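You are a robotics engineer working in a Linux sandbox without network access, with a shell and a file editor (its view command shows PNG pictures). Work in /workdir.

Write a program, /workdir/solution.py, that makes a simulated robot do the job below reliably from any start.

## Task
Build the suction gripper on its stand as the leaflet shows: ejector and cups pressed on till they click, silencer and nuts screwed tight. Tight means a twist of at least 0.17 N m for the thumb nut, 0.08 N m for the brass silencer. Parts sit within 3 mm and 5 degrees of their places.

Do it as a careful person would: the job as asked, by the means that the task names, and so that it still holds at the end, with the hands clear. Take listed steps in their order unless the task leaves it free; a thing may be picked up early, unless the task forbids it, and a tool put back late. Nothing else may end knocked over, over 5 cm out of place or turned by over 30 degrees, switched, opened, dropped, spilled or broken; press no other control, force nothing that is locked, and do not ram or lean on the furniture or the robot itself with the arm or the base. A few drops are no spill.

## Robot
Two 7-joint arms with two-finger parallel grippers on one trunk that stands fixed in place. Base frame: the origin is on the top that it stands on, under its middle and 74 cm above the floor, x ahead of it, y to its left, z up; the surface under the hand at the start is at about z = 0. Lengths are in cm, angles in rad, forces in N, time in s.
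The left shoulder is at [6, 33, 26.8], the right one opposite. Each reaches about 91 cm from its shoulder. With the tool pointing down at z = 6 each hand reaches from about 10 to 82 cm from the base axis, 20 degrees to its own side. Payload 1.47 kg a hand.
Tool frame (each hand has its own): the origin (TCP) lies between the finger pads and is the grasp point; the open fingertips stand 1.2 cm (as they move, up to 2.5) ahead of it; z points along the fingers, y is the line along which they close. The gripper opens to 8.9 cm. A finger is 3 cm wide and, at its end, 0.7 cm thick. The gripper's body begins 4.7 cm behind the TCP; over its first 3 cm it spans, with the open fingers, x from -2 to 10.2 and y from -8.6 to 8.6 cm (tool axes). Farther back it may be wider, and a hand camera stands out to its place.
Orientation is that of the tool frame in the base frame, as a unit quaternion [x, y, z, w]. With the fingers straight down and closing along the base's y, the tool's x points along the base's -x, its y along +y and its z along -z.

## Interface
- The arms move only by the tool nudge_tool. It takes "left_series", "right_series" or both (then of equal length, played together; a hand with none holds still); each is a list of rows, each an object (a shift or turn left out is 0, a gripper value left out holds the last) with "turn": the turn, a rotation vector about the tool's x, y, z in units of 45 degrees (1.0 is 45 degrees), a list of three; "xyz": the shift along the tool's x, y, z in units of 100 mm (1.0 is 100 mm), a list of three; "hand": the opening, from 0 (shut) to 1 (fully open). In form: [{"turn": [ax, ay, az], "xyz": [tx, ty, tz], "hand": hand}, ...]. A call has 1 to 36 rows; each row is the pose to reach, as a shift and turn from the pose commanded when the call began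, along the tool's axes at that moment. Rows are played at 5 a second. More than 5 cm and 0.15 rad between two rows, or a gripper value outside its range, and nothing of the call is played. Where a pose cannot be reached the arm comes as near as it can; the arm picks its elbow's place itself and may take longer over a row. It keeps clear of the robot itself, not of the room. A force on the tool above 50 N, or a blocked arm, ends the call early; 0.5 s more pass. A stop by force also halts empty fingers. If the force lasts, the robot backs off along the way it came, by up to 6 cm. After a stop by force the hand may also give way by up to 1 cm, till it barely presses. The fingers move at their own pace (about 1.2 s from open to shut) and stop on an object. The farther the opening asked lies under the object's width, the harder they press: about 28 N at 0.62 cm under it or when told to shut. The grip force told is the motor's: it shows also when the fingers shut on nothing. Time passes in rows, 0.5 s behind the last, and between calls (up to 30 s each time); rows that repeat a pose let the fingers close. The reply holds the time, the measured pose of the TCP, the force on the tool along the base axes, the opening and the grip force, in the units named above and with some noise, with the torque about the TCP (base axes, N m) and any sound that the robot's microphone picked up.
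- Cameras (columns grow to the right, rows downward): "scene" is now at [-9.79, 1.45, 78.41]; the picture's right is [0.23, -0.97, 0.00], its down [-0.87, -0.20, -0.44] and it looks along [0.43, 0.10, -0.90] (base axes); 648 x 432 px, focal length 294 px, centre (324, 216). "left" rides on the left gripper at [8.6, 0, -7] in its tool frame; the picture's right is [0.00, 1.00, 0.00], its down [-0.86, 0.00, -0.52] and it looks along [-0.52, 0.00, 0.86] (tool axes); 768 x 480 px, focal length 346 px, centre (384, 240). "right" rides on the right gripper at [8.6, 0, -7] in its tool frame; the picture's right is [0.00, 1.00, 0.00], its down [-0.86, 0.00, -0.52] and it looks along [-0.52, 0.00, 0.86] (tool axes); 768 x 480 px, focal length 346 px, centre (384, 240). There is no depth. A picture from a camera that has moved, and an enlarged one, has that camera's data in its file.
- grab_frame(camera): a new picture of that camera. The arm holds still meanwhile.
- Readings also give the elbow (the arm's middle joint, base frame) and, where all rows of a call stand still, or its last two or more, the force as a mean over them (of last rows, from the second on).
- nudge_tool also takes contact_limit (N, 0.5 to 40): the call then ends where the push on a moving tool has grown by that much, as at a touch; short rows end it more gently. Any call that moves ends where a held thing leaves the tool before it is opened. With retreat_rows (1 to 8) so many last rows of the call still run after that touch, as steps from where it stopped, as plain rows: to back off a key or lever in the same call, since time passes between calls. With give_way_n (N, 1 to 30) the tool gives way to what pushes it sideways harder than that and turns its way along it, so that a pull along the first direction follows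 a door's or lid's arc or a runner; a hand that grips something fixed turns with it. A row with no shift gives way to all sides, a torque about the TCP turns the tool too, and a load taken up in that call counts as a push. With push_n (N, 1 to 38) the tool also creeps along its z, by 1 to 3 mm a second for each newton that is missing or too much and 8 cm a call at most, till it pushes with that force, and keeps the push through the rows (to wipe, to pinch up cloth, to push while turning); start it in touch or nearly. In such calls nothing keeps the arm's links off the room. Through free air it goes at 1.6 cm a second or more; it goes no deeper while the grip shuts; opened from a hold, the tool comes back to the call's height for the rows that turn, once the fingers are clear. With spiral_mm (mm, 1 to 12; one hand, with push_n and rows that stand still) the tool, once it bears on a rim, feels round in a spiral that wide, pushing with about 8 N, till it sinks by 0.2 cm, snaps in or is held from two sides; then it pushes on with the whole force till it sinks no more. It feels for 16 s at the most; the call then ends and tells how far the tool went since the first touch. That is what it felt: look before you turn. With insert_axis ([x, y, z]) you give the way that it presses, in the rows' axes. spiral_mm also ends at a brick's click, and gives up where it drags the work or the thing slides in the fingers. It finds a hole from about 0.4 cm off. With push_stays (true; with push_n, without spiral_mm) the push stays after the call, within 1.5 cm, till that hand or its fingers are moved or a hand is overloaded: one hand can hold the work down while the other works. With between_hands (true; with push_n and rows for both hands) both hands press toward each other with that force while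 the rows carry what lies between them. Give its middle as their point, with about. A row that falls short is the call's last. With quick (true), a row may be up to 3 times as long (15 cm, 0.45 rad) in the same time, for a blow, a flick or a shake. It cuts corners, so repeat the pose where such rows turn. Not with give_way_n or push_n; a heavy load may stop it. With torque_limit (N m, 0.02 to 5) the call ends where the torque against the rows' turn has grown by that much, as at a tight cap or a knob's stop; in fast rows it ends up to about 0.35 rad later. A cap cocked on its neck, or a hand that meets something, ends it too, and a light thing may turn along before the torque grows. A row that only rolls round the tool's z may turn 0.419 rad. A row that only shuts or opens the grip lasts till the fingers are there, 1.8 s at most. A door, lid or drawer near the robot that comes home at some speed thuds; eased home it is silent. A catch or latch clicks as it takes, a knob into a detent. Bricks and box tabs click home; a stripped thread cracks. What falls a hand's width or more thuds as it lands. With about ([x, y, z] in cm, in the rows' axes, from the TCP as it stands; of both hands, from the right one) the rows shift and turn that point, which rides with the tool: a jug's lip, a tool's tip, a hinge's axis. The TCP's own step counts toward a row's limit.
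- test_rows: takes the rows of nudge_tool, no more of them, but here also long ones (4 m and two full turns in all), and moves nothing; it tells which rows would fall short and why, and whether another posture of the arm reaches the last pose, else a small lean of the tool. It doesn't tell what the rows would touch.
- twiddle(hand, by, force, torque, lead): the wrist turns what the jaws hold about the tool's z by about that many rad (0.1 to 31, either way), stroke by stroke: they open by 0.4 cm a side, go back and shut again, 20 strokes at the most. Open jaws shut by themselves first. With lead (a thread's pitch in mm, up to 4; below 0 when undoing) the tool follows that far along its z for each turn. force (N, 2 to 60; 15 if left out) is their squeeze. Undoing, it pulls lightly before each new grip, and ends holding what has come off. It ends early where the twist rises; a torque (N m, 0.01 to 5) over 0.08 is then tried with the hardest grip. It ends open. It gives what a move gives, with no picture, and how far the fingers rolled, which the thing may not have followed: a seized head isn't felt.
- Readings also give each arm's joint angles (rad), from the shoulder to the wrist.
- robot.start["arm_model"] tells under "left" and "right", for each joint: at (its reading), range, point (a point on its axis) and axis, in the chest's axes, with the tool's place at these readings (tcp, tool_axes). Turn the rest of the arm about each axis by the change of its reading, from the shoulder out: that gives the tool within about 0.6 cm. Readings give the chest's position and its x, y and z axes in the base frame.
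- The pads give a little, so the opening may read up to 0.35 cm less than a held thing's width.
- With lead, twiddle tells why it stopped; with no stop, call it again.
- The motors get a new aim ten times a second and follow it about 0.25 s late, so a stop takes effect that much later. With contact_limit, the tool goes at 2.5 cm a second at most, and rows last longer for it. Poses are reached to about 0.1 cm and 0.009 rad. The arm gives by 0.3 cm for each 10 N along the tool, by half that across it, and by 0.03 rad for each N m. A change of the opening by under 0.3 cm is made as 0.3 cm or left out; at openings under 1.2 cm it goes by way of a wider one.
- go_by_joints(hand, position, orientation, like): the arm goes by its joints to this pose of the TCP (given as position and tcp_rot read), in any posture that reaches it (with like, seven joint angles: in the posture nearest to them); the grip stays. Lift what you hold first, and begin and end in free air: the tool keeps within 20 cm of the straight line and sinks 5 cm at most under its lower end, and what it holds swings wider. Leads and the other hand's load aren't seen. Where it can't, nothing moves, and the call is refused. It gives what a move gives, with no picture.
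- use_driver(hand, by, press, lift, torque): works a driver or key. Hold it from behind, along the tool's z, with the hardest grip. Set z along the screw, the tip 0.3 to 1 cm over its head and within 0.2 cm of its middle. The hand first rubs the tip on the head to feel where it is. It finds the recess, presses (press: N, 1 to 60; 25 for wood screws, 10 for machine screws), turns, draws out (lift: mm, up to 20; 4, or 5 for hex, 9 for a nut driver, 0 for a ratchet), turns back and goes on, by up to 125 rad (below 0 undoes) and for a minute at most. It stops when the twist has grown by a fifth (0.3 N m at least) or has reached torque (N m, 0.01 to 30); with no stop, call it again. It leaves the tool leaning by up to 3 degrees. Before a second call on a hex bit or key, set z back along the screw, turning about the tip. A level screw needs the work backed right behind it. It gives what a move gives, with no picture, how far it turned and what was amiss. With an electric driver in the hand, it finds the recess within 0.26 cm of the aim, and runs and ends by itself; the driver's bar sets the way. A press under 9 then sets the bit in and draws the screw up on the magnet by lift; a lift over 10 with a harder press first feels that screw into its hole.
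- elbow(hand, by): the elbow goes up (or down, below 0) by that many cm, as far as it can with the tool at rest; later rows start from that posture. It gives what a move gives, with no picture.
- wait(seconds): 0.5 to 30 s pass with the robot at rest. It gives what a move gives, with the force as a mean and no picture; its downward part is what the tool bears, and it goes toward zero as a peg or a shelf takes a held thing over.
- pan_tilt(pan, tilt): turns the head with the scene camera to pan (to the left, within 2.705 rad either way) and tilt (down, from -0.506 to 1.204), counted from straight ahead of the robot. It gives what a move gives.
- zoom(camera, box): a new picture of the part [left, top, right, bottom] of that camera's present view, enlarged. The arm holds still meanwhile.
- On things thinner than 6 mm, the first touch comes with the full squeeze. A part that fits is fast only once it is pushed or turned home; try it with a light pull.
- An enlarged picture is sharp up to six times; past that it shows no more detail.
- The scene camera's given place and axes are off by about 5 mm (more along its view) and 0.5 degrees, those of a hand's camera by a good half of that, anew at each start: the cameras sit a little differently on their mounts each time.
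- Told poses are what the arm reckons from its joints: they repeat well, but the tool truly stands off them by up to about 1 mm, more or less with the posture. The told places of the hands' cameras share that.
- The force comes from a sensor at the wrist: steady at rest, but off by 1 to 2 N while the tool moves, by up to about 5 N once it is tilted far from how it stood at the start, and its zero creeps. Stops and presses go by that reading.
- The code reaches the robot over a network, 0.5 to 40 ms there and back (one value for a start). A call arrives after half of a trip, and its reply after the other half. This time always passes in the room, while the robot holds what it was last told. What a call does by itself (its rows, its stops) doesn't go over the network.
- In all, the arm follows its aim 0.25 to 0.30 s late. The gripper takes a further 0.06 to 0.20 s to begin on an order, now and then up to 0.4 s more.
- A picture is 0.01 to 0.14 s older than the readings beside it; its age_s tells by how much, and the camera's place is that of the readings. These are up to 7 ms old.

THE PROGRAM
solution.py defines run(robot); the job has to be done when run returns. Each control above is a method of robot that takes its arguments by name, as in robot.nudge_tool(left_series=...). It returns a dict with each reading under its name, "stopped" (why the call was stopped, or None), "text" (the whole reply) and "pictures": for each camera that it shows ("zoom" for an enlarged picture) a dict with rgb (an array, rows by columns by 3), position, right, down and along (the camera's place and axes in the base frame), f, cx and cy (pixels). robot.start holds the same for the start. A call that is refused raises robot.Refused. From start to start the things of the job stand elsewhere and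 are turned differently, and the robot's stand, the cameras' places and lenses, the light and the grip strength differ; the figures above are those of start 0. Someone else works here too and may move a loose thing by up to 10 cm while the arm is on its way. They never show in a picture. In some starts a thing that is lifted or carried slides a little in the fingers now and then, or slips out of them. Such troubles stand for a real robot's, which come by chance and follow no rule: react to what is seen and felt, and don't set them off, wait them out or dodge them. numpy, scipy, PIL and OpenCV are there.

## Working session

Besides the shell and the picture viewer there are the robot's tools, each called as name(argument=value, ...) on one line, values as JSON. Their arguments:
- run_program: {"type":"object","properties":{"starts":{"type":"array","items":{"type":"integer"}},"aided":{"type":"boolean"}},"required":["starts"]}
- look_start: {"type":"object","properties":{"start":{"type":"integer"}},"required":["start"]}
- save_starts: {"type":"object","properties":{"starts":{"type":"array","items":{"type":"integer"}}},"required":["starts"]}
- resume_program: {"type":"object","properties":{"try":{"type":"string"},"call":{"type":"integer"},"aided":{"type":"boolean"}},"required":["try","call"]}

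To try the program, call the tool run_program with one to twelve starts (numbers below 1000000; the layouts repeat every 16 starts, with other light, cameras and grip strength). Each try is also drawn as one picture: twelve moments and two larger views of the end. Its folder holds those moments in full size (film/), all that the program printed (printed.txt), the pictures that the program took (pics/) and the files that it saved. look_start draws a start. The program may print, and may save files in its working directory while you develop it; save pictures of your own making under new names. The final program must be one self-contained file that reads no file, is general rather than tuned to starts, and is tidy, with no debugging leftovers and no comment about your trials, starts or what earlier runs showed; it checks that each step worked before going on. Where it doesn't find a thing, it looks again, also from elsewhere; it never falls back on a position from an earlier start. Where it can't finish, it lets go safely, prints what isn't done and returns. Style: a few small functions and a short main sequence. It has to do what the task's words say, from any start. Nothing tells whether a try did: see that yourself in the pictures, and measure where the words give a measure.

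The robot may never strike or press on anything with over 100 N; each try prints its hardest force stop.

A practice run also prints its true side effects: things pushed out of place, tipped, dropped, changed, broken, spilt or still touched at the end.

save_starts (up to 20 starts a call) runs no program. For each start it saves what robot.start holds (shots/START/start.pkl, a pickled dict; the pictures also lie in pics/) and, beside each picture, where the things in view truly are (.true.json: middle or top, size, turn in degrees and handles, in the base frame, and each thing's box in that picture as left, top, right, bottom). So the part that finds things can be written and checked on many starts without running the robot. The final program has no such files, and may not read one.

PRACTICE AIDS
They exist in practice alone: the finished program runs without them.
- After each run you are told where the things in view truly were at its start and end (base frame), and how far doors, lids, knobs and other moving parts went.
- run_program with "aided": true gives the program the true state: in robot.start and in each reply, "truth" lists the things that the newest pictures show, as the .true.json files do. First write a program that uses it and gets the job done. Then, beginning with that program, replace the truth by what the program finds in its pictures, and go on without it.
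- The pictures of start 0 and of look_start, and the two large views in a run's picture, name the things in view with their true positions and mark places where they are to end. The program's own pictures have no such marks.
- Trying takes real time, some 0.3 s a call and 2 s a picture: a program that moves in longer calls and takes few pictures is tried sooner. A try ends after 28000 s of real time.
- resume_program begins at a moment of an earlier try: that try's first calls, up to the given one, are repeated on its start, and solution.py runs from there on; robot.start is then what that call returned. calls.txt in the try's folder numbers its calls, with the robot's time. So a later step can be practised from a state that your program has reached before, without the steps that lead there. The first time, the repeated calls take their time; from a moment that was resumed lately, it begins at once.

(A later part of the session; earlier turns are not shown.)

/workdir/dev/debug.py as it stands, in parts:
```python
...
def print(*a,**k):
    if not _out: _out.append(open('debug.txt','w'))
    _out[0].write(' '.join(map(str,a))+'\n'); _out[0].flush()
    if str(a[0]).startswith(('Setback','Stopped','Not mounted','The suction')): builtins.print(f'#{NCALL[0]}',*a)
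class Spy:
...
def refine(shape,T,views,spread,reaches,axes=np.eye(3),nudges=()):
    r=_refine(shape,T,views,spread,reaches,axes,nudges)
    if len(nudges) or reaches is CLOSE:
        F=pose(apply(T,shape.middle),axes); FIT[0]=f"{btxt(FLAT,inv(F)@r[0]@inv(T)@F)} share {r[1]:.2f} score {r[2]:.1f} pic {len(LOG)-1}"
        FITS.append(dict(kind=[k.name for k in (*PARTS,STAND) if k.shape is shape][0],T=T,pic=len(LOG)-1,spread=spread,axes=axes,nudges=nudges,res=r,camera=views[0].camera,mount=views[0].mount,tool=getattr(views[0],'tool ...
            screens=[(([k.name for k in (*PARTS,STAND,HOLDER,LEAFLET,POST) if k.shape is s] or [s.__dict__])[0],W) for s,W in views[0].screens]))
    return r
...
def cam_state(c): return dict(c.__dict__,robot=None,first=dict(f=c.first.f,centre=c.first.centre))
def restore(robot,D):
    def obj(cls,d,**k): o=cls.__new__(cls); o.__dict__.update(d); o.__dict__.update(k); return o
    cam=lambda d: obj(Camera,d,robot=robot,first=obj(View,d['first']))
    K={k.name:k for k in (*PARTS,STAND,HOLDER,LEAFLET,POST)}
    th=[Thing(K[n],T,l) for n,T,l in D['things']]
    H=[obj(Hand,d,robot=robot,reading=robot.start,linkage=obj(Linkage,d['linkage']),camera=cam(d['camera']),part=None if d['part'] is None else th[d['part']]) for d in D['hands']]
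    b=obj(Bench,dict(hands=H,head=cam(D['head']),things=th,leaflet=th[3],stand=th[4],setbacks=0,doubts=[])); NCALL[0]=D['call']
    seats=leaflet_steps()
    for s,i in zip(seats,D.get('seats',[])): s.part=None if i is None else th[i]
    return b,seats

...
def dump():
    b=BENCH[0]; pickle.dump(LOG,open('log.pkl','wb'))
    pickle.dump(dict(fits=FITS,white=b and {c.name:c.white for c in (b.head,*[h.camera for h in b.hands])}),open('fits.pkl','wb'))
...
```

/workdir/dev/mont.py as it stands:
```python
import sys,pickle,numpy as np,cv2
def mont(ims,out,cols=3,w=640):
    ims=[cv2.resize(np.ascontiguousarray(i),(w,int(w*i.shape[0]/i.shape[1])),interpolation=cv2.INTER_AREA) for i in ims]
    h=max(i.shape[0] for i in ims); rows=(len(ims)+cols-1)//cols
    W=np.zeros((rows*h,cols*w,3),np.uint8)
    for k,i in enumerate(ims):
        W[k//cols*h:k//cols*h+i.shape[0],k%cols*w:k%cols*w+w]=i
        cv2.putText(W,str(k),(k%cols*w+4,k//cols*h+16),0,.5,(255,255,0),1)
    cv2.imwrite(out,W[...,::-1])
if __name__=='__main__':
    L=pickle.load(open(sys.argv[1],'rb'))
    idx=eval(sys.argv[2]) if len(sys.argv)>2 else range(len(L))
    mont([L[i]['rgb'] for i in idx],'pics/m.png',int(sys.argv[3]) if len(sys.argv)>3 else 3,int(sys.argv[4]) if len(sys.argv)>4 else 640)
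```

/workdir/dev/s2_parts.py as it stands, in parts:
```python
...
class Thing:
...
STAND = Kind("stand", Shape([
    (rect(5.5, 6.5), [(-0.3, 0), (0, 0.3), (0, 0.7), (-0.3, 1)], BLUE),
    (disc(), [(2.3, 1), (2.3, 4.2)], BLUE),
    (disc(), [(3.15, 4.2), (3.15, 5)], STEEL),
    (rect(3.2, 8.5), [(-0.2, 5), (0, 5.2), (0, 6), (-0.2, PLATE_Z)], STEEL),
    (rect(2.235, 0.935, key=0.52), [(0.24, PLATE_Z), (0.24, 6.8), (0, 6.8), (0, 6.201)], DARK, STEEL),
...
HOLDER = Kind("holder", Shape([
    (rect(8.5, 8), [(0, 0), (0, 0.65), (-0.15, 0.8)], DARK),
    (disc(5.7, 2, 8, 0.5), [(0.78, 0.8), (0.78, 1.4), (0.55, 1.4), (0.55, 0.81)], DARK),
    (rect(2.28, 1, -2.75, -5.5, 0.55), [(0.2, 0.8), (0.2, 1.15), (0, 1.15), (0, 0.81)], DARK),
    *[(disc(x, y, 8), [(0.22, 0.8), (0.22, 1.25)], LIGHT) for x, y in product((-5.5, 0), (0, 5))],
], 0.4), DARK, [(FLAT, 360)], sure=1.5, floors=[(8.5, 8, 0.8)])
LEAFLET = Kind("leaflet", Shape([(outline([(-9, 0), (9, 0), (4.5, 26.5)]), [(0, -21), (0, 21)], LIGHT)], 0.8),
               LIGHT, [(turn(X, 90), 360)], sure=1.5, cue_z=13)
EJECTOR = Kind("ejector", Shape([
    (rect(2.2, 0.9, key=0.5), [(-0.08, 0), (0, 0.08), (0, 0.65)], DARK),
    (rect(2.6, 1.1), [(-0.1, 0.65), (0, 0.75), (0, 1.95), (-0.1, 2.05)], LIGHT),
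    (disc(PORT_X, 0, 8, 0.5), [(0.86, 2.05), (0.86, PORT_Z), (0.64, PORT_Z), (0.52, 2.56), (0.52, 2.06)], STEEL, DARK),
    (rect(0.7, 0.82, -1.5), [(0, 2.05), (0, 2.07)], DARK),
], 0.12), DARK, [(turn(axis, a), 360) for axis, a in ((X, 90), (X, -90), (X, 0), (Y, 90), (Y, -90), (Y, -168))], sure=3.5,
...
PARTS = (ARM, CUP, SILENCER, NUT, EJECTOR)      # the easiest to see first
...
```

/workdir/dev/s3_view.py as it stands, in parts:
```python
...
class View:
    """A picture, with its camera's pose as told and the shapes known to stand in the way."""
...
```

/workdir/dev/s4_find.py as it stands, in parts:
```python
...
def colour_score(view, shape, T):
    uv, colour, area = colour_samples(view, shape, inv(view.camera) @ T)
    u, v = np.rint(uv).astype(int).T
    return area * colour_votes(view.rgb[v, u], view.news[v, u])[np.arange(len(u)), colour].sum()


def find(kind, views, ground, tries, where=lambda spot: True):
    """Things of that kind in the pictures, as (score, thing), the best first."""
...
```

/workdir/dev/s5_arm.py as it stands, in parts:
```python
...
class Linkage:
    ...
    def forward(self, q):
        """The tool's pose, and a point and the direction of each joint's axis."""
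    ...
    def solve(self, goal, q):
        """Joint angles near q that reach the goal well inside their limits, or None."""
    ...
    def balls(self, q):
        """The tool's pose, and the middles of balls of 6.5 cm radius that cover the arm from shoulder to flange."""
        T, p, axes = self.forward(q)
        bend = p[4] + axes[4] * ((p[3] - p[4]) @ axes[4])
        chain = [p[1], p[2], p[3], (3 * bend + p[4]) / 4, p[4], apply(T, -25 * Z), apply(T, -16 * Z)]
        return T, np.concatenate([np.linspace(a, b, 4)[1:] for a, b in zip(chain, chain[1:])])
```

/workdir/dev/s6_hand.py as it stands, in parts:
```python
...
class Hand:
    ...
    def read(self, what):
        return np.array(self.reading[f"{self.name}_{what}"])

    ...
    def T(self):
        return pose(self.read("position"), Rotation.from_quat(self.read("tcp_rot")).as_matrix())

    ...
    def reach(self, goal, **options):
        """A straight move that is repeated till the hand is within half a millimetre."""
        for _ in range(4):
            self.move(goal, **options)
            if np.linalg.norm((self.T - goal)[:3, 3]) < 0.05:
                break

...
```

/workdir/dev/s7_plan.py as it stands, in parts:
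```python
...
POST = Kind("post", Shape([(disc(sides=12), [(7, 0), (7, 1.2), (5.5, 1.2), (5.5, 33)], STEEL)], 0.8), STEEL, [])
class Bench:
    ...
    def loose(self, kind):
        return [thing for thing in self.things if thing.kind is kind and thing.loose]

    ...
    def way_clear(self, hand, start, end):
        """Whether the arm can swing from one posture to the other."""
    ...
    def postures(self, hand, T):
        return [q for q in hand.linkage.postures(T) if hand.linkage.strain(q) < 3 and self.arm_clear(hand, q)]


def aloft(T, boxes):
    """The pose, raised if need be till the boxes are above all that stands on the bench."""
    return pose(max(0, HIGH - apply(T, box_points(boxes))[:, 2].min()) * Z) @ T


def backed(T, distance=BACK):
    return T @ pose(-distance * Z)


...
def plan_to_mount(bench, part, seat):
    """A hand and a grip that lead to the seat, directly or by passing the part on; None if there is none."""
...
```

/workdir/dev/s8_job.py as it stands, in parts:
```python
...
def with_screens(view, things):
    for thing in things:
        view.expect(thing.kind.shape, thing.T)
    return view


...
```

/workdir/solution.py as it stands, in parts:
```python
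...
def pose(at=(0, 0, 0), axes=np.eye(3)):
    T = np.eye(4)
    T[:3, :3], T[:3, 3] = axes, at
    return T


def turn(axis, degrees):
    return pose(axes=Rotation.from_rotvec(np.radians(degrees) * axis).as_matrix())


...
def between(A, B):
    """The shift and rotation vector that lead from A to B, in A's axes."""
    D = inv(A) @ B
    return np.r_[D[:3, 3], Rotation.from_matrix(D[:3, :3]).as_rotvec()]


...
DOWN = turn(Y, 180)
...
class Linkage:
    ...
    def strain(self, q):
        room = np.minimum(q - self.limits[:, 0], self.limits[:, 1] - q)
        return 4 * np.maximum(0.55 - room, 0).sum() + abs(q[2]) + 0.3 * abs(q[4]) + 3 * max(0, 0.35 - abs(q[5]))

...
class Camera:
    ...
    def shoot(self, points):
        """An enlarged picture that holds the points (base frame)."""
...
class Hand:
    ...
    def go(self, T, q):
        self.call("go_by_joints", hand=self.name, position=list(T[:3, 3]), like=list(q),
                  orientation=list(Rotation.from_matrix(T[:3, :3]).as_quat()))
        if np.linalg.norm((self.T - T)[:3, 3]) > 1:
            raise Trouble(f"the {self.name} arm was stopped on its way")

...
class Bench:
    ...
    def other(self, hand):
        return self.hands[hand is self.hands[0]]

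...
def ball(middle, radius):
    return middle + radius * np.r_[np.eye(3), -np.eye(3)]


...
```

resume_program(try="012_start0", call=72)

```text
start 0: the program crashed; ended at 869 s after 156 calls; force stops 0; side effects: none; picture: runs/014_start0/film.png
truly, at the start (base frame, cm): cup arm middle [37.7, 8.7, 2.6], turned -132.0 degrees; cup arm middle [24.1, 31.0, 2.6], turned -68.0 degrees; thumb nut middle [33.5, 27.9, 0.8], turned -10.0 degrees; suction cup middle [32.0, -13.0, 1.9], turned -66.0 degrees; suction cup middle [10.5, 15.3, 1.1], turned 26.0 degrees; thumb nut middle [41.3, 31.3, 0.8], turned -90.0 degrees; suction cup middle [28.8, 2.4, 1.1], turned 91.0 degrees; suction cup middle [42.5, -3.6, 1.1], turned -107.0 degrees; vacuum ejector middle [13.1, 5.8, 1.1], turned -116.0 degrees; brass silencer middle [25.0, -22.9, 0.8], turned 144.0 degrees; leaflet middle [57.2, 23.6, 13.3], turned -82.0 degrees; cup holder middle [27.0, -7.5, 0.7], turned -90.0 degrees
truly, at the end (base frame, cm): cup arm middle [25.1, 21.4, 8.7], turned 90.0 degrees; cup arm middle [24.1, 31.0, 2.6], turned -68.0 degrees; thumb nut middle [25.0, 21.4, 8.3], turned -85.0 degrees; suction cup middle [32.0, -13.0, 1.9], turned -66.0 degrees; suction cup middle [10.5, 15.3, 1.1], turned 26.0 degrees; thumb nut middle [41.3, 31.3, 0.8], turned -90.0 degrees; suction cup middle [30.1, 21.4, 11.7], turned 137.0 degrees; suction cup middle [42.5, -3.6, 1.1], turned -107.0 degrees; vacuum ejector middle [13.1, 5.8, 1.1], turned -116.0 degrees; brass silencer middle [25.0, -22.9, 0.8], turned 144.0 degrees; cup holder middle [27.0, -7.5, 0.7], turned -90.0 degrees; leaflet middle [57.2, 23.6, 13.3], turned -82.0 degrees
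#102 Setback: the right arm refused a move (it found no way there; nothing moved).
#109 Setback: the right arm refused a move (it found no way there; nothing moved).
#128 Setback: the right arm refused a move (it found no way there; nothing moved).
#148 Setback: the right arm refused a move (it found no way there; nothing moved).
#168 Setback: the right arm refused a move (it found no way there; nothing moved).
#188 Setback: the right arm refused a move (it found no way there; nothing moved).
#208 Setback: the right arm refused a move (it found no way there; nothing moved).
#228 Setback: the right arm refused a move (it found no way there; nothing moved).
Traceback (most recent call last):
  File "solution.py", line 1503, in run
    keep_trying(bench,seats,mount,seats[7])
    ~~~~~~~~~~~^^^^^^^^^^^^^^^^^^^^^^^^^^^^
  File "solution.py", line 1482, in keep_trying
    BENCH[0]=bench; print('=====',task.__name__,getattr(getattr(a[0],'kind',None),'name','')); snapshot(bench,seats); return _keep(bench,seats,task,*a)
                                                                                                                             ~~~~~^^^^^^^^^^^^^^^^^^^^^
  File "solution.py", line 1393, in keep_trying
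    raise Trouble("too many setbacks")
<run_path>.Trouble: too many setbacks
```

```bash
cd /workdir; cut -c1-330 runs/014_start0/debug.txt | head -75
```

```text
   #73 308s nudge l  p[24.96, 21.35, 17.98] F[0.5, -0.3, -0.3] gap 3.45/0.1  
   #74 313s go_by l  p[28.9, 2.42, 17.95] F[0.3, 0.0, -0.6] gap 3.45/0.2  
   #75 317s nudge l {'contact_limit': 8} p[28.96, 2.55, 10.8] F[0.3, 0.0, -0.6] gap 5.16/0.0  
find: suction cup 8.3 [28.8  2.4  1.1] t0 (1.4s)
look_at: True [28.83  2.38 -0.  ] yaw 1.1 tilt 0.1 pic 0 (1.5s)
   #77 319s nudge l  p[28.85, 2.38, 8.78] F[0.4, -0.4, -0.8] gap 3.75/0.1  
   #78 322s nudge l {'contact_limit': 5} p[28.79, 2.4, 3.85] F[0.5, -0.2, -0.4] gap 3.75/0.0  
   #79 324s nudge l  p[28.79, 2.39, 3.89] F[0.1, -0.4, 1.1] gap 1.47/28.1  
   #80 327s nudge l  p[28.77, 2.3, 19.36] F[0.6, 0.0, -0.7] gap 1.47/28.4  
   #81 329s go_by l  p[30.01, 21.49, 19.37] F[0.5, -0.3, -0.4] gap 1.47/27.7  
   #82 331s nudge l {'contact_limit': 8} p[29.99, 21.47, 16.72] F[0.3, -0.2, -0.5] gap 1.47/27.7  
check_hold: suction cup [ 0.05 -0.05  0.  ] [0.4 0.  0.4] share 0.57 score 2.1 pic 1 (0.3s)
seat_as_seen: [ 0.04 -0.12  0.  ] [-0.   0.  -0.2] share 0.44 score 1.2 pic 1 (0.3s)
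   #84 334s nudge l  p[30.12, 21.3, 15.39] F[0.6, -0.1, -0.4] gap 1.47/28.2  
   #85 336s nudge l {'contact_limit': 4} p[30.13, 21.31, 14.59] F[0.2, -0.5, 0.4] gap 2.16/27.6 stopped in row 9 (left hand): TOUCH 
lower: True off [ 0.03 -0.    0.09] (0.0s)
   #86 338s nudge l {'push_n': 25} p[30.16, 21.33, 14.46] F[-10.2, 7.0, 26.4] gap 2.16/28.2  heard: snap
   #87 340s nudge l  p[30.14, 21.34, 14.46] F[0.5, 0.0, -0.5] gap 3.45/0.1  
   #88 343s nudge l  p[30.05, 21.32, 18.4] F[0.5, -0.2, -0.7] gap 3.45/0.0  
look_on_seat: [ 0.02 -0.04  0.  ] [-0.1 -0.1  0. ] share 0.63 score 7.8 pic 2 (0.2s)
['stopped', 'text', 'time_s', 'left_position', 'left_tcp_rot', 'left_force', 'left_mean force', 'left_torque', 'left_finger_gap', 'left_finger_force', 'left_joint angles', 'left_elbow', 'right_position', 'right_tcp_rot', 'right_force', 'right_mean force', 'right_torque', 'right_finger_gap', 'right_finger_force', 'right_joint ang
   #90 344s go_by l  p[29.99, 21.49, 21.43] F[0.3, -0.3, -0.6] gap 3.45/0.0  
   #91 345s nudge l {'contact_limit': 8} p[30.04, 21.47, 21.32] F[0.6, -0.3, -0.8] gap 5.25/0.0  
look_on_seat: [ 0.04 -0.16  0.  ] [ 0.1 -0.1 -0. ] share 0.64 score 7.9 pic 3 (0.2s)
   #93 346s nudge l  p[30.07, 21.3, 19.46] F[0.1, -0.4, 0.1] gap 3.84/0.1  
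   #94 349s nudge l {'contact_limit': 5} p[30.05, 21.3, 14.38] F[0.4, 0.1, -0.5] gap 3.84/0.1  
   #95 351s nudge l  p[30.08, 21.34, 14.39] F[2.0, 2.2, -0.4] gap 2.16/28.0  
   #96 353s nudge l {'contact_limit': 3} p[30.08, 21.35, 14.39] F[0.4, 0.3, -0.7] gap 2.16/28.2 stopped in row 6 (left hand): TOUCH 
   #97 354s nudge l  p[30.08, 21.35, 14.39] F[0.7, 0.0, -0.6] gap 2.16/28.3  
   #98 356s nudge l  p[30.08, 21.35, 14.38] F[0.7, 0.0, -0.6] gap 3.39/0.0  
   #99 358s nudge l  p[30.07, 21.34, 19.42] F[0.6, -0.5, -0.4] gap 3.39/0.1  
look_on_seat: [ 0.06 -0.16  0.01] [-0.1 -0.2  0. ] share 0.64 score 8.1 pic 4 (0.2s)
===== mount suction cup
   #101 364s go_by l  p[30.0, 44.01, 32.03] F[0.2, -0.6, -1.0] gap 3.39/0.1  
Setback: the right arm refused a move (it found no way there; nothing moved).
find: holder 4.2 [27.2 -7.3  0.7] t0; -1.6 [ 27.7 -58.5   0.7] t0 (1.8s)
find: cup arm 4.2 [24.1 31.   2.6] t0; 1.2 [23.4 32.9  0.8] t93; 1.2 [23.4 32.9  0.8] t93 (3.0s)
find: suction cup 8.0 [ 31.9 -13.    1.9] t0; 7.6 [10.4 15.4  1.1] t0; 6.2 [42.7 -3.4  1.1] t0 (8.1s)
find: silencer 4.2 [ 25.  -23.    0.8] t90 (3.1s)
find: thumb nut 10.2 [41.4 31.5  0.7] t1; 2.4 [48.3 43.3  1.2] t90 (3.4s)
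find: ejector 3.7 [32.6  0.6  2.1] t1; 2.1 [13.3  5.8  1.1] t90 (10.1s)
Setback: the right arm refused a move (it found no way there; nothing moved).
find: holder 4.2 [27.2 -7.3  0.7] t0; -1.3 [ 29.3 -58.5   0.7] t0 (1.5s)
find: cup arm 4.4 [24.1 31.   2.6] t0; 1.2 [23.4 32.9  0.8] t93; 1.2 [23.4 32.9  0.8] t93 (2.9s)
find: suction cup 8.0 [ 31.9 -13.    1.9] t0; 7.9 [10.4 15.4  1.1] t0; 6.2 [42.4 -3.5  1.1] t0 (8.5s)
find: silencer 4.2 [ 25.  -23.    0.8] t90 (3.0s)
find: thumb nut 10.2 [41.4 31.5  0.7] t0; 3.4 [48.2 43.3  1.2] t90 (3.6s)
find: ejector 3.0 [32.6  0.6  2.1] t2; 2.2 [13.3  5.8  1.1] t90 (11.0s)
   #116 428s go_by r  p[25.06, 14.02, 24.03] F[0.4, -0.7, -0.5] gap 8.88/0.1  
   #117 430s nudge r {'contact_limit': 8} p[25.05, 14.15, 24.03] F[0.3, -0.2, -0.5] gap 8.88/0.1  
   #119 433s go_by r  p[24.07, 15.08, 27.97] F[0.2, -0.4, -0.7] gap 8.88/0.0  
   #120 434s nudge r {'contact_limit': 8} p[24.05, 14.99, 28.05] F[0.2, -0.1, -0.6] gap 8.88/0.0  
   #122 437s go_by r  p[25.09, 16.07, 23.98] F[0.3, -0.3, -0.4] gap 8.88/0.0  
   #123 438s nudge r {'contact_limit': 8} p[25.09, 16.07, 23.99] F[0.2, -0.1, -0.4] gap 8.88/0.1  
   #125 440s go_by r  p[21.05, 14.99, 33.97] F[-0.2, -0.6, -0.4] gap 8.88/0.1  
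   #126 442s nudge r {'contact_limit': 8} p[21.07, 15.12, 34.07] F[0.1, -0.4, -0.3] gap 8.88/0.0  
find: ejector 6.8 [13.3  5.7  1.1] t90; 2.2 [25.3 15.   7.4] t168 (29.3s)
Setback: the right arm refused a move (it found no way there; nothing moved).
   #129 476s go_by r  p[30.01, -44.01, 32.0] F[-0.1, -0.4, -0.5] gap 8.88/0.1  
find: holder 4.2 [27.2 -7.3  0.7] t0; -1.3 [ 29.1 -58.3   0.7] t0 (1.5s)
find: cup arm 4.3 [24.1 31.   2.6] t0; 1.2 [23.4 32.9  0.8] t93; 1.2 [23.4 32.9  0.8] t93 (2.6s)
find: suction cup 7.9 [ 31.9 -13.    1.9] t0; 7.8 [10.4 15.4  1.1] t0; 6.4 [42.3 -3.5  1.1] t0 (8.1s)
find: silencer 4.3 [ 24.9 -23.    0.8] t90 (3.1s)
find: thumb nut 10.3 [41.4 31.5  0.7] t0; 3.5 [48.3 43.3  1.2] t91 (3.4s)
find: ejector 2.8 [32.6  0.6  2.1] t2; 2.2 [13.3  5.8  1.1] t90 (9.8s)
   #136 507s go_by r  p[25.06, 14.09, 23.97] F[0.1, -0.2, -0.4] gap 8.88/0.0  
   #137 508s nudge r {'contact_limit': 8} p[25.06, 13.99, 24.08] F[-0.1, -0.4, -0.4] gap 8.88/0.0  
   #139 511s go_by r  p[24.11, 15.06, 27.97] F[-0.2, -0.6, -0.3] gap 8.88/0.1  
   #140 512s nudge r {'contact_limit': 8} p[24.02, 15.06, 28.06] F[0.0, -0.5, -0.6] gap 8.88/0.1  
   #142 515s go_by r  p[25.05, 16.03, 23.98] F[0.3, -0.2, -0.7] gap 8.88/0.0  
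   #143 516s nudge r {'contact_limit': 8} p[25.05, 16.04, 23.99] F[0.3, -0.2, -0.6] gap 8.88/0.1  
   #145 519s go_by r  p[21.11, 15.08, 33.97] F[-0.3, -0.1, -0.4] gap 8.88/0.1  
   #146 520s nudge r {'contact_limit': 8} p[21.06, 15.07, 34.09] F[0.1, 0.0, -0.3] gap 8.88/0.0  
find: ejector 6.9 [13.3  5.7  1.1] t90; 1.8 [25.6 15.1  7.4] t169 (28.9s)
Setback: the right arm refused a move (it found no way there; nothing moved).
```

```bash
cd /workdir; python3 - <<'EOF'
import pickle,sys
sys.path.insert(0,'dev')
from mont import mont
A=pickle.load(open('runs/012_start0/log.pkl','rb')); B=pickle.load(open('runs/014_start0/log.pkl','rb'))
print([(i,p['hand'],p['call'],round(p['f'])) for i,p in enumerate(A[:16])]); print([(i,p['hand'],p['call'],round(p['f'])) for i,p in enumerate(B[:16])])
print(A[2]['position'],A[2]['along'],B[6]['position'],B[6]['along'])
mont([A[2]['rgb'],A[14]['rgb'],A[5]['rgb'],B[6]['rgb'],B[10]['rgb'],B[9]['rgb']],'pics/m.png',3,640)
EOF
sed -n 100,104p runs/014_start0/calls.txt
```

```text
[(0, 'scene', 5, 300), (1, 'scene', 6, 739), (2, 'scene', 7, 739), (3, 'scene', 8, 739), (4, 'left', 9, 534), (5, 'right', 10, 533), (6, 'left', 13, 692), (7, 'left', 16, 1032), (8, 'left', 19, 690), (9, 'left', 22, 1371), (10, 'right', 26, 689), (11, 'right', 29, 1032), (12, 'right', 32, 687), (13, 'right', 35, 1362), (14, 'scene', 36, 300), (15, 'left', 40, 539)]
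[(0, 'left', 76, 1486), (1, 'left', 83, 1079), (2, 'left', 89, 1362), (3, 'left', 92, 1486), (4, 'left', 100, 1385), (5, 'scene', 103, 739), (6, 'scene', 104, 742), (7, 'scene', 105, 743), (8, 'left', 106, 536), (9, 'right', 107, 536), (10, 'scene', 108, 300), (11, 'scene', 110, 739), (12, 'scene', 111, 742), (13, 'scene', 112, 743), (14, 'left', 113, 536), (15, 'right', 114, 536)]
[-9.520e+00  1.000e-02  7.851e+01] [ 4.549e-01  5.000e-04 -8.905e-01] [-9.520e+00  1.000e-02  7.851e+01] [ 4.549e-01  5.000e-04 -8.905e-01]
100 357.7 s zoom
101 364.1 s go_by_joints
102 364.3 s zoom
103 364.3 s zoom
104 364.4 s zoom
```

View /workdir/pics/m.png

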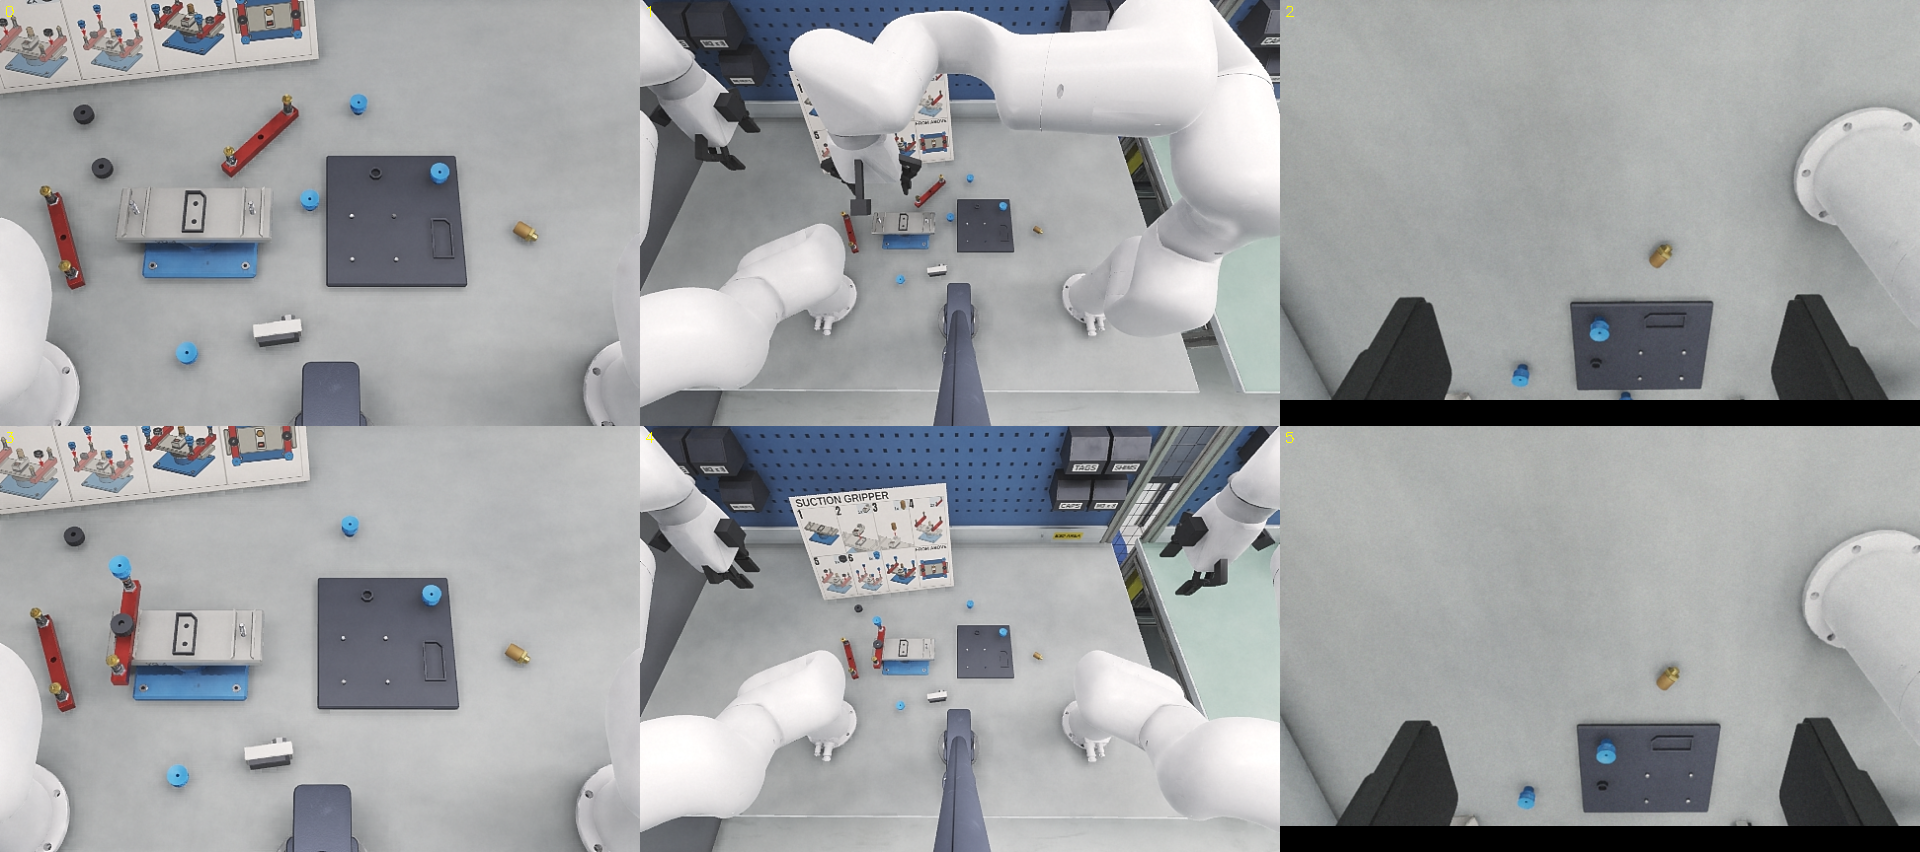

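```bash
cd /workdir/dev; cat > c6.py <<'EOF'
from lib import *
A=pickle.load(open('/workdir/runs/012_start0/log.pkl','rb')); B=pickle.load(open('/workdir/runs/014_start0/log.pkl','rb'))
D=pickle.load(open('/workdir/runs/012_start0/state_72.pkl','rb'))
K={k.name:k for k in (*PARTS,STAND,HOLDER,LEAFLET,POST)}
th=[Thing(K[n],T,l) for n,T,l in D['things']]
c=D['head']; print(c['white'])
ims=[]
for p in (A[14],B[10]):
    v=with_screens(View(p,c['white'],c['mount']),th[:5])
    f=find(HOLDER,[v],[],6); print([(round(s,1),t.middle) for s,t in f]); t=f[0][1]
    print(refine(HOLDER.shape,t.T,[v],(1,1,.01,.002,.002,.2),[.7])[1:],colour_score(v,HOLDER.shape,t.T), v.rgb[235,345], v.rgb[280,380])
for p in (A[2],B[6]):
    v=with_screens(View(p,c['white'],c['mount']),th[:6])
    f=find(EJECTOR,[v],[th[4],th[5]],4,lambda s:s[0]<18 and abs(s[1]-6)<4); print([(round(s,1),t.middle) for s,t in f]); t=f[0][1]
    print(colour_score(v,EJECTOR.shape,t.T), v.rgb[235,345], v.rgb[380,480])
EOF
OMP_NUM_THREADS=1 timeout 300 python3 c6.py
```

```text
[163. 165. 166.]
[(np.float64(7.9), array([27.19, -7.34,  0.71])), (np.float64(0.0), array([58.91, 11.16,  0.7 ]))]
(np.float64(0.4479517723867312), np.float64(7.867557784447518)) 3.4973122403025627 [0.45 0.45 0.51] [1.13 1.13 1.11]
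[(np.float64(4.2), array([27.19, -7.33,  0.71])), (np.float64(-1.6), array([ 27.73, -58.54,   0.7 ]))]
(np.float64(0.4626343093319992), np.float64(4.163069894080816)) -0.4659395106136799 [0.62 0.63 0.69] [1.21 1.21 1.2 ]
[(np.float64(2.3), array([13.3 ,  5.76,  1.1 ]))]
0.2707771509885788 [0.54 0.55 0.61] [1.04 1.04 1.03]
[(np.float64(2.1), array([13.29,  5.75,  1.1 ]))]
0.21814138814806938 [0.62 0.62 0.69] [1.1  1.09 1.09]
```

```bash
cd /workdir/dev; cat >> lib.py <<'EOF'
class Fake:
    class Refused(Exception): pass
    def __init__(s): s.start={}
def offline(path):
    g={}; src=open('/workdir/dev/debug.py').read(); a=src.index('def restore'); b=src.index('return b,seats')+15
    NCALL=[0]; g=dict(globals(),NCALL=NCALL); exec(src[a:b],g)
    r=Fake(); b,seats=g['restore'](r,pickle.load(open(path,'rb')))
    for h in b.hands:
        q=h.linkage.postures(h.home)[0]
        r.start.update({h.name+'_position':h.home[:3,3],h.name+'_tcp_rot':Rotation.from_matrix(h.home[:3,:3]).as_quat(),h.name+'_joint angles':q,h.name+'_finger_gap':8.88})
    return b,seats
EOF
cat > c7.py <<'EOF'
from lib import *
bench,seats=offline('/workdir/runs/014_start0/state_100.pkl')
seat=seats[7]
part=sorted(bench.loose(seat.kind), key=lambda part: np.linalg.norm(part.middle - bench.stand.middle))[0]
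print(part.middle)
hand,grip=plan_to_mount(bench,part,seat); T=part.T@grip.tool
print(hand.name,T, hand.q)
G=aloft(backed(T),hand.boxes); print(G)
for q in bench.postures(hand,T):
    g=hand.linkage.solve(G,q); print(q,g,bench.way_clear(hand,hand.q,g)); print(hand.linkage.balls(g)[1][::2].T)
    P=np.array([hand.linkage.forward(x)[0][:3,3] for x in np.linspace(hand.q,g,9)]); print(P.T)
print(hand.linkage.limits.T)
EOF
OMP_NUM_THREADS=1 timeout 300 python3 c7.py
```

```text
[10.53 15.33  1.1 ]
right [[ 0.26 -0.97 -0.   10.54]
 [-0.97 -0.26  0.   15.32]
 [-0.    0.   -1.    3.8 ]
 [ 0.    0.    0.    1.  ]] [-0.43 -0.74  0.    2.4   0.    1.48  1.14]
[[ 0.26 -0.97 -0.   10.54]
 [-0.97 -0.26  0.   15.31]
 [-0.    0.   -1.   16.72]
 [ 0.    0.    0.    1.  ]]
[ 1.46  0.36  0.01  2.18 -0.01  0.6   2.79] [ 1.46  0.12  0.02  2.09 -0.    0.94  2.79] True
[[  6.13   6.38   6.7    7.22   7.95   9.22  10.1   10.57  10.56]
 [-31.88 -29.61 -26.15 -20.61 -12.98   0.78  10.19  15.24  15.25]
 [ 36.51  55.91  55.5   55.7   56.5   46.38  41.44  41.66  35.66]]
[[ 30.02  34.93  38.46  40.05  39.26  35.81  29.68  21.1   10.55]
 [-44.02 -38.63 -31.5  -23.05 -13.84  -4.61   3.85  10.73  15.29]
 [ 31.98  31.17  30.05  28.6   26.83  24.74  22.34  19.64  16.66]]
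[ 1.46  0.36  0.02  2.19 -0.01  0.6   2.79] [ 1.46  0.12  0.02  2.09 -0.    0.94  2.79] True
[[  6.13   6.39   6.71   7.23   7.95   9.22  10.1   10.57  10.57]
 [-31.88 -29.61 -26.15 -20.61 -12.98   0.78  10.19  15.24  15.25]
 [ 36.51  55.91  55.5   55.7   56.5   46.38  41.44  41.66  35.66]]
[[ 30.02  34.93  38.46  40.05  39.26  35.81  29.69  21.1   10.55]
 [-44.02 -38.63 -31.51 -23.05 -13.85  -4.61   3.85  10.73  15.29]
 [ 31.98  31.17  30.05  28.6   26.83  24.74  22.34  19.64  16.66]]
[ 1.46  0.36  0.02  2.19 -0.01  0.6   2.79] [ 1.45  0.12  0.02  2.09 -0.    0.94  2.79] True
[[  6.13   6.4    6.72   7.25   7.97   9.23  10.1   10.57  10.57]
 [-31.88 -29.61 -26.15 -20.61 -12.98   0.78  10.19  15.24  15.25]
 [ 36.51  55.91  55.5   55.7   56.5   46.38  41.44  41.66  35.66]]
[[ 30.02  34.93  38.46  40.06  39.26  35.82  29.69  21.11  10.55]
 [-44.02 -38.63 -31.51 -23.06 -13.85  -4.62   3.85  10.72  15.29]
 [ 31.98  31.17  30.05  28.6   26.83  24.74  22.34  19.64  16.66]]
[ 1.45  0.36  0.03  2.19 -0.02  0.59  2.8 ] [ 1.44  0.12  0.04  2.09 -0.    0.94  2.79] True
[[  6.15   6.44   6.76   7.28   8.01   9.25  10.11  10.58  10.57]
 [-31.88 -29.61 -26.15 -20.61 -12.99   0.78  10.18  15.24  15.25]
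 [ 36.51  55.91  55.5   55.7   56.5   46.38  41.44  41.66  35.66]]
[[ 30.02  34.92  38.46  40.06  39.28  35.83  29.71  21.12  10.55]
 [-44.02 -38.64 -31.53 -23.08 -13.88  -4.63   3.83  10.72  15.29]
 [ 31.98  31.17  30.04  28.6   26.82  24.74  22.34  19.64  16.66]]
[ 1.44  0.36  0.03  2.19 -0.02  0.6   2.8 ] [ 1.44  0.12  0.04  2.09 -0.    0.94  2.79] True
[[  6.15   6.45   6.77   7.29   8.01   9.26  10.11  10.58  10.57]
 [-31.88 -29.61 -26.15 -20.61 -12.99   0.78  10.18  15.24  15.25]
 [ 36.51  55.91  55.5   55.7   56.5   46.38  41.44  41.66  35.66]]
[[ 30.02  34.92  38.46  40.06  39.28  35.84  29.71  21.13  10.55]
 [-44.02 -38.64 -31.53 -23.09 -13.88  -4.64   3.83  10.72  15.29]
 [ 31.98  31.17  30.04  28.6   26.83  24.74  22.34  19.64  16.66]]
[[-3.05 -2.02 -3.05 -0.05 -3.05 -1.66 -3.05]
 [ 3.05  2.06  3.05  3.16  3.05  3.11  3.05]]
```

```bash
cd /workdir/dev; cat > x2.py <<'EOF'

def run(robot):
    robot=Spy(robot)
    try:
        bench,seats=restore(robot,pickle.load(open('/workdir/runs/014_start0/state_100.pkl','rb'))); BENCH[0]=bench
        seat=seats[7]
        part=sorted(bench.loose(seat.kind), key=lambda part: np.linalg.norm(part.middle - bench.stand.middle))[0]
        hand,grip=plan_to_mount(bench,part,seat); T=part.T@grip.tool
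        G=aloft(backed(T),hand.boxes)
        q=hand.linkage.solve(G,bench.postures(hand,T)[0]); q0=hand.q
        for s in (1,.5,1,.75,1,.9,1):
            x=q0+(q-q0)*s
            try:
                hand.go(hand.linkage.forward(x)[0],x); print('ok',s,hand.q)
                if s==1: break
            except Trouble as e: print(s,e)
        for W in (G,T):
            w=between(hand.T,W)
            r=robot.r.test_rows(right_series=[{"xyz": list(w[:3] / 10), "turn": list(w[3:] / (np.pi / 4))}]); print(r['text'], list(r))
        bench.head.shoot(ball(30*X,60))
    finally: dump()
EOF
cat s[0-9]_*.py debug.py x2.py > ../solution.py
```

```text
(no output)
```

resume_program(try="014_start0", call=101)

```text
start 0: the program ran to its end; ended at 374 s after 10 calls; force stops 0; side effects: none; picture: runs/015_start0/film.png
truly, at the start (base frame, cm): cup arm middle [37.7, 8.7, 2.6], turned -132.0 degrees; cup arm middle [24.1, 31.0, 2.6], turned -68.0 degrees; thumb nut middle [33.5, 27.9, 0.8], turned -10.0 degrees; suction cup middle [32.0, -13.0, 1.9], turned -66.0 degrees; suction cup middle [10.5, 15.3, 1.1], turned 26.0 degrees; thumb nut middle [41.3, 31.3, 0.8], turned -90.0 degrees; suction cup middle [28.8, 2.4, 1.1], turned 91.0 degrees; suction cup middle [42.5, -3.6, 1.1], turned -107.0 degrees; vacuum ejector middle [13.1, 5.8, 1.1], turned -116.0 degrees; brass silencer middle [25.0, -22.9, 0.8], turned 144.0 degrees; leaflet middle [57.2, 23.6, 13.3], turned -82.0 degrees; cup holder middle [27.0, -7.5, 0.7], turned -90.0 degrees
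truly, at the end (base frame, cm): cup arm middle [25.1, 21.4, 8.7], turned 90.0 degrees; cup arm middle [24.1, 31.0, 2.6], turned -68.0 degrees; thumb nut middle [25.0, 21.4, 8.3], turned -85.0 degrees; suction cup middle [32.0, -13.0, 1.9], turned -66.0 degrees; suction cup middle [10.5, 15.3, 1.1], turned 26.0 degrees; thumb nut middle [41.3, 31.3, 0.8], turned -90.0 degrees; suction cup middle [30.1, 21.4, 11.7], turned 137.0 degrees; suction cup middle [42.5, -3.6, 1.1], turned -107.0 degrees; vacuum ejector middle [13.1, 5.8, 1.1], turned -116.0 degrees; brass silencer middle [25.0, -22.9, 0.8], turned 144.0 degrees; cup holder middle [27.0, -7.5, 0.7], turned -90.0 degrees; leaflet middle [57.2, 23.6, 13.3], turned -82.0 degrees
```

```bash
cd /workdir; cut -c1-700 runs/015_start0/debug.txt; python3 dev/mont.py runs/015_start0/log.pkl "[0]" 1 1000
```

```text
1 the right arm refused a move (it found no way there; nothing moved)
   #102 370s go_by r  p[39.31, -13.82, 26.86] F[0.3, -0.2, -0.4] gap 8.88/0.0  
ok 0.5 [ 0.48 -0.31  0.04  2.24  0.01  1.21  1.96]
1 the right arm refused a move (it found no way there; nothing moved)
   #104 372s go_by r  p[29.8, 3.73, 22.38] F[0.3, 0.0, -0.7] gap 8.88/0.1  
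ok 0.75 [ 0.94 -0.1   0.06  2.16  0.    1.08  2.37]
1 the right arm refused a move (it found no way there; nothing moved)
   #106 374s go_by r  p[19.15, 11.74, 19.04] F[0.2, -0.1, -0.7] gap 8.88/0.0  
ok 0.9 [ 1.06  0.03  0.23  2.12 -0.01  1.    2.63]
1 the right arm refused a move (it found no way there; nothing moved)
right hand would fall short: row 1 (row 1: the arm would meet the other arm; short by 2.7 cm and 0.0 rad; no clear posture reaches the last pose from here; it does with the tool turned by [0.14, 0.227, 0.0] rad about the base axes) ['stopped', 'text', 'right hand would fall short', 'pictures']
every row is in reach ['stopped', 'text', 'every row is in reach', 'pictures']
```

View /workdir/pics/m.png

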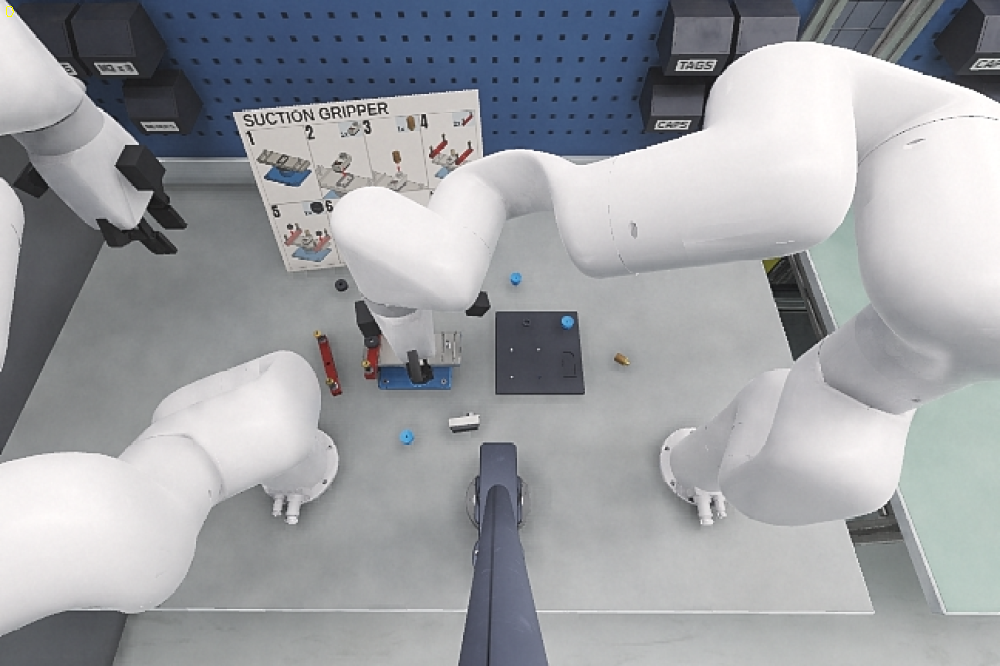

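```bash
cd /workdir/dev; cat > x2.py <<'EOF'

def run(robot):
    bench,seats=restore(robot,pickle.load(open('/workdir/runs/014_start0/state_100.pkl','rb')))
    rng=np.random.default_rng(1); out=[]
    for hand in bench.hands[::-1]:
        s=-hand.side
        M=pose((30,0,25))@turn(Z,s*40)@DOWN
        hand.go(M,hand.linkage.postures(M)[0])
        n=0
        while n<450:
            lean=rng.choice([0,0,15,30,45]); a=rng.uniform(0,360)
            T=pose((rng.uniform(2,32),s*rng.uniform(-8,46),rng.uniform(3,24)))@turn(turn(Z,a)[:3,0],lean)@turn(Z,rng.uniform(0,360))@DOWN
            qs=hand.linkage.postures(T)
            if not qs or hand.linkage.strain(qs[0])>3 or np.linalg.norm(T[:2,3]-(6,33*s))<10: continue
            n+=1
            w=between(hand.T,T)
            r=robot.test_rows(**{hand.name+'_series':[{"xyz": list(w[:3] / 10), "turn": list(w[3:] / (np.pi / 4))}]})
            out.append((hand.name,T,qs[0],r['text'],bench.other(hand).q))
        hand.go(hand.home,hand.linkage.postures(hand.home)[0]); bench.other(hand).reading=hand.reading
    pickle.dump(out,open('reach.pkl','wb'))
EOF
cat s[0-9]_*.py debug.py x2.py > ../solution.py
```

```text
(no output)
```

resume_program(try="014_start0", call=101)

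```text
start 0: the program ran to its end; ended at 449 s after 904 calls; force stops 0; side effects: none; picture: runs/016_start0/film.png
truly, at the start (base frame, cm): cup arm middle [37.7, 8.7, 2.6], turned -132.0 degrees; cup arm middle [24.1, 31.0, 2.6], turned -68.0 degrees; thumb nut middle [33.5, 27.9, 0.8], turned -10.0 degrees; suction cup middle [32.0, -13.0, 1.9], turned -66.0 degrees; suction cup middle [10.5, 15.3, 1.1], turned 26.0 degrees; thumb nut middle [41.3, 31.3, 0.8], turned -90.0 degrees; suction cup middle [28.8, 2.4, 1.1], turned 91.0 degrees; suction cup middle [42.5, -3.6, 1.1], turned -107.0 degrees; vacuum ejector middle [13.1, 5.8, 1.1], turned -116.0 degrees; brass silencer middle [25.0, -22.9, 0.8], turned 144.0 degrees; leaflet middle [57.2, 23.6, 13.3], turned -82.0 degrees; cup holder middle [27.0, -7.5, 0.7], turned -90.0 degrees
truly, at the end (base frame, cm): cup arm middle [25.1, 21.4, 8.7], turned 90.0 degrees; cup arm middle [24.1, 31.0, 2.6], turned -68.0 degrees; thumb nut middle [25.0, 21.4, 8.3], turned -85.0 degrees; suction cup middle [32.0, -13.0, 1.9], turned -66.0 degrees; suction cup middle [10.5, 15.3, 1.1], turned 26.0 degrees; thumb nut middle [41.3, 31.3, 0.8], turned -90.0 degrees; suction cup middle [30.1, 21.4, 11.7], turned 137.0 degrees; suction cup middle [42.5, -3.6, 1.1], turned -107.0 degrees; vacuum ejector middle [13.1, 5.8, 1.1], turned -116.0 degrees; brass silencer middle [25.0, -22.9, 0.8], turned 144.0 degrees; leaflet middle [57.2, 23.6, 13.3], turned -82.0 degrees
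```

```bash
cd /workdir/dev; cat > c8.py <<'EOF'
from lib import *
import re,collections
R=pickle.load(open('/workdir/runs/016_start0/reach.pkl','rb'))
print(collections.Counter((r[0],re.sub(r'-?[\d.]+','#',r[3])[-190:]) for r in R).most_common(30))
EOF
OMP_NUM_THREADS=1 timeout 300 python3 c8.py | sed 's/), ((/\n/g'
```

```text
[(('left', 'every row is in reach'), 228
'right', 'every row is in reach'), 195
'right', 'right hand would fall short: row # (row #: joint #, # at its end (# is at the shoulder); short by # cm and # rad; another posture of the arm reaches the last pose)'), 74
'left', 'left hand would fall short: row # (row #: joint #, # at its end (# is at the shoulder); short by # cm and # rad; another posture of the arm reaches the last pose)'), 71
'right', ' row # (row #: the arm would meet the other arm; short by # cm and # rad; no clear posture reaches the last pose from here; it does with the tool turned by [#, #, #] rad about the base axes)'), 39
'left', 'left hand would fall short: row # (row #: joint # at its end (# is at the shoulder); short by # cm and # rad; another posture of the arm reaches the last pose)'), 35
'right', 'right hand would fall short: row # (row #: the arm would meet the other arm; short by # cm and # rad; no clear posture reaches the last pose from here)'), 34
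'left', ' row # (row #: the arm would meet the other arm; short by # cm and # rad; no clear posture reaches the last pose from here; it does with the tool turned by [#, #, #] rad about the base axes)'), 34
'right', 'right hand would fall short: row # (row #: joint # at its end (# is at the shoulder); short by # cm and # rad; another posture of the arm reaches the last pose)'), 33
'left', 'left hand would fall short: row # (row #: the arm would meet the other arm; short by # cm and # rad; no clear posture reaches the last pose from here)'), 19
'right', '#: joint #, # at its end (# is at the shoulder); short by # cm and # rad; no clear posture reaches the last pose from here; it does with the tool turned by [#, #, #] rad about the base axes)'), 13
'right', "w # (row #: the arm would meet the robot's body; short by # cm and # rad; no clear posture reaches the last pose from here; it does with the tool turned by [#, #, #] rad about the base axes)"), 12
'left', "w # (row #: the arm would meet the robot's body; short by # cm and # rad; no clear posture reaches the last pose from here; it does with the tool turned by [#, #, #] rad about the base axes)"), 12
'right', "right hand would fall short: row # (row #: the arm would meet the robot's body; short by # cm and # rad; no clear posture reaches the last pose from here)"), 11
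'right', 'right hand would fall short: row # (row #: joint #, # at its end (# is at the shoulder); short by # cm and # rad; no clear posture reaches the last pose from here)'), 10
'right', 'right hand would fall short: row # (row #: joint #, #, # at its end (# is at the shoulder); short by # cm and # rad; another posture of the arm reaches the last pose)'), 10
'left', 'ow #: joint # at its end (# is at the shoulder); short by # cm and # rad; no clear posture reaches the last pose from here; it does with the tool turned by [#, #, #] rad about the base axes)'), 10
'left', "left hand would fall short: row # (row #: the arm would meet the robot's body; short by # cm and # rad; no clear posture reaches the last pose from here)"), 10
'right', 'ow #: joint # at its end (# is at the shoulder); short by # cm and # rad; no clear posture reaches the last pose from here; it does with the tool turned by [#, #, #] rad about the base axes)'), 9
'left', '#: joint #, # at its end (# is at the shoulder); short by # cm and # rad; no clear posture reaches the last pose from here; it does with the tool turned by [#, #, #] rad about the base axes)'), 9
'left', 'left hand would fall short: row # (row #: joint #, #, # at its end (# is at the shoulder); short by # cm and # rad; another posture of the arm reaches the last pose)'), 6
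'left', 'left hand would fall short: row # (row #: joint #, # at its end (# is at the shoulder); short by # cm and # rad; no clear posture reaches the last pose from here)'), 6
'left', 'left hand would fall short: row # (row #: joint # at its end (# is at the shoulder); short by # cm and # rad; no clear posture reaches the last pose from here)'), 5
'left', 'left hand would fall short: row # (row #: the arm would meet the other arm; short by # cm and # rad; another posture of the arm reaches the last pose)'), 4
'right', 'right hand would fall short: row # (row #: joint # at its end (# is at the shoulder); short by # cm and # rad; no clear posture reaches the last pose from here)'), 3
'right', 'right hand would fall short: row # (row #: the arm would meet the other arm; short by # cm and # rad; another posture of the arm reaches the last pose)'), 3
'right', "right hand would fall short: row # (row #: the arm would meet the robot's body; short by # cm and # rad; another posture of the arm reaches the last pose)"), 2
'right', 'right hand would fall short: row # (row #: joint #, #, # at its end (# is at the shoulder); short by # cm and # rad; no clear posture reaches the last pose from here)'), 2
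'left', "left hand would fall short: row # (row #: the arm would meet the robot's body; short by # cm and # rad; another posture of the arm reaches the last pose)"), 1)]
```

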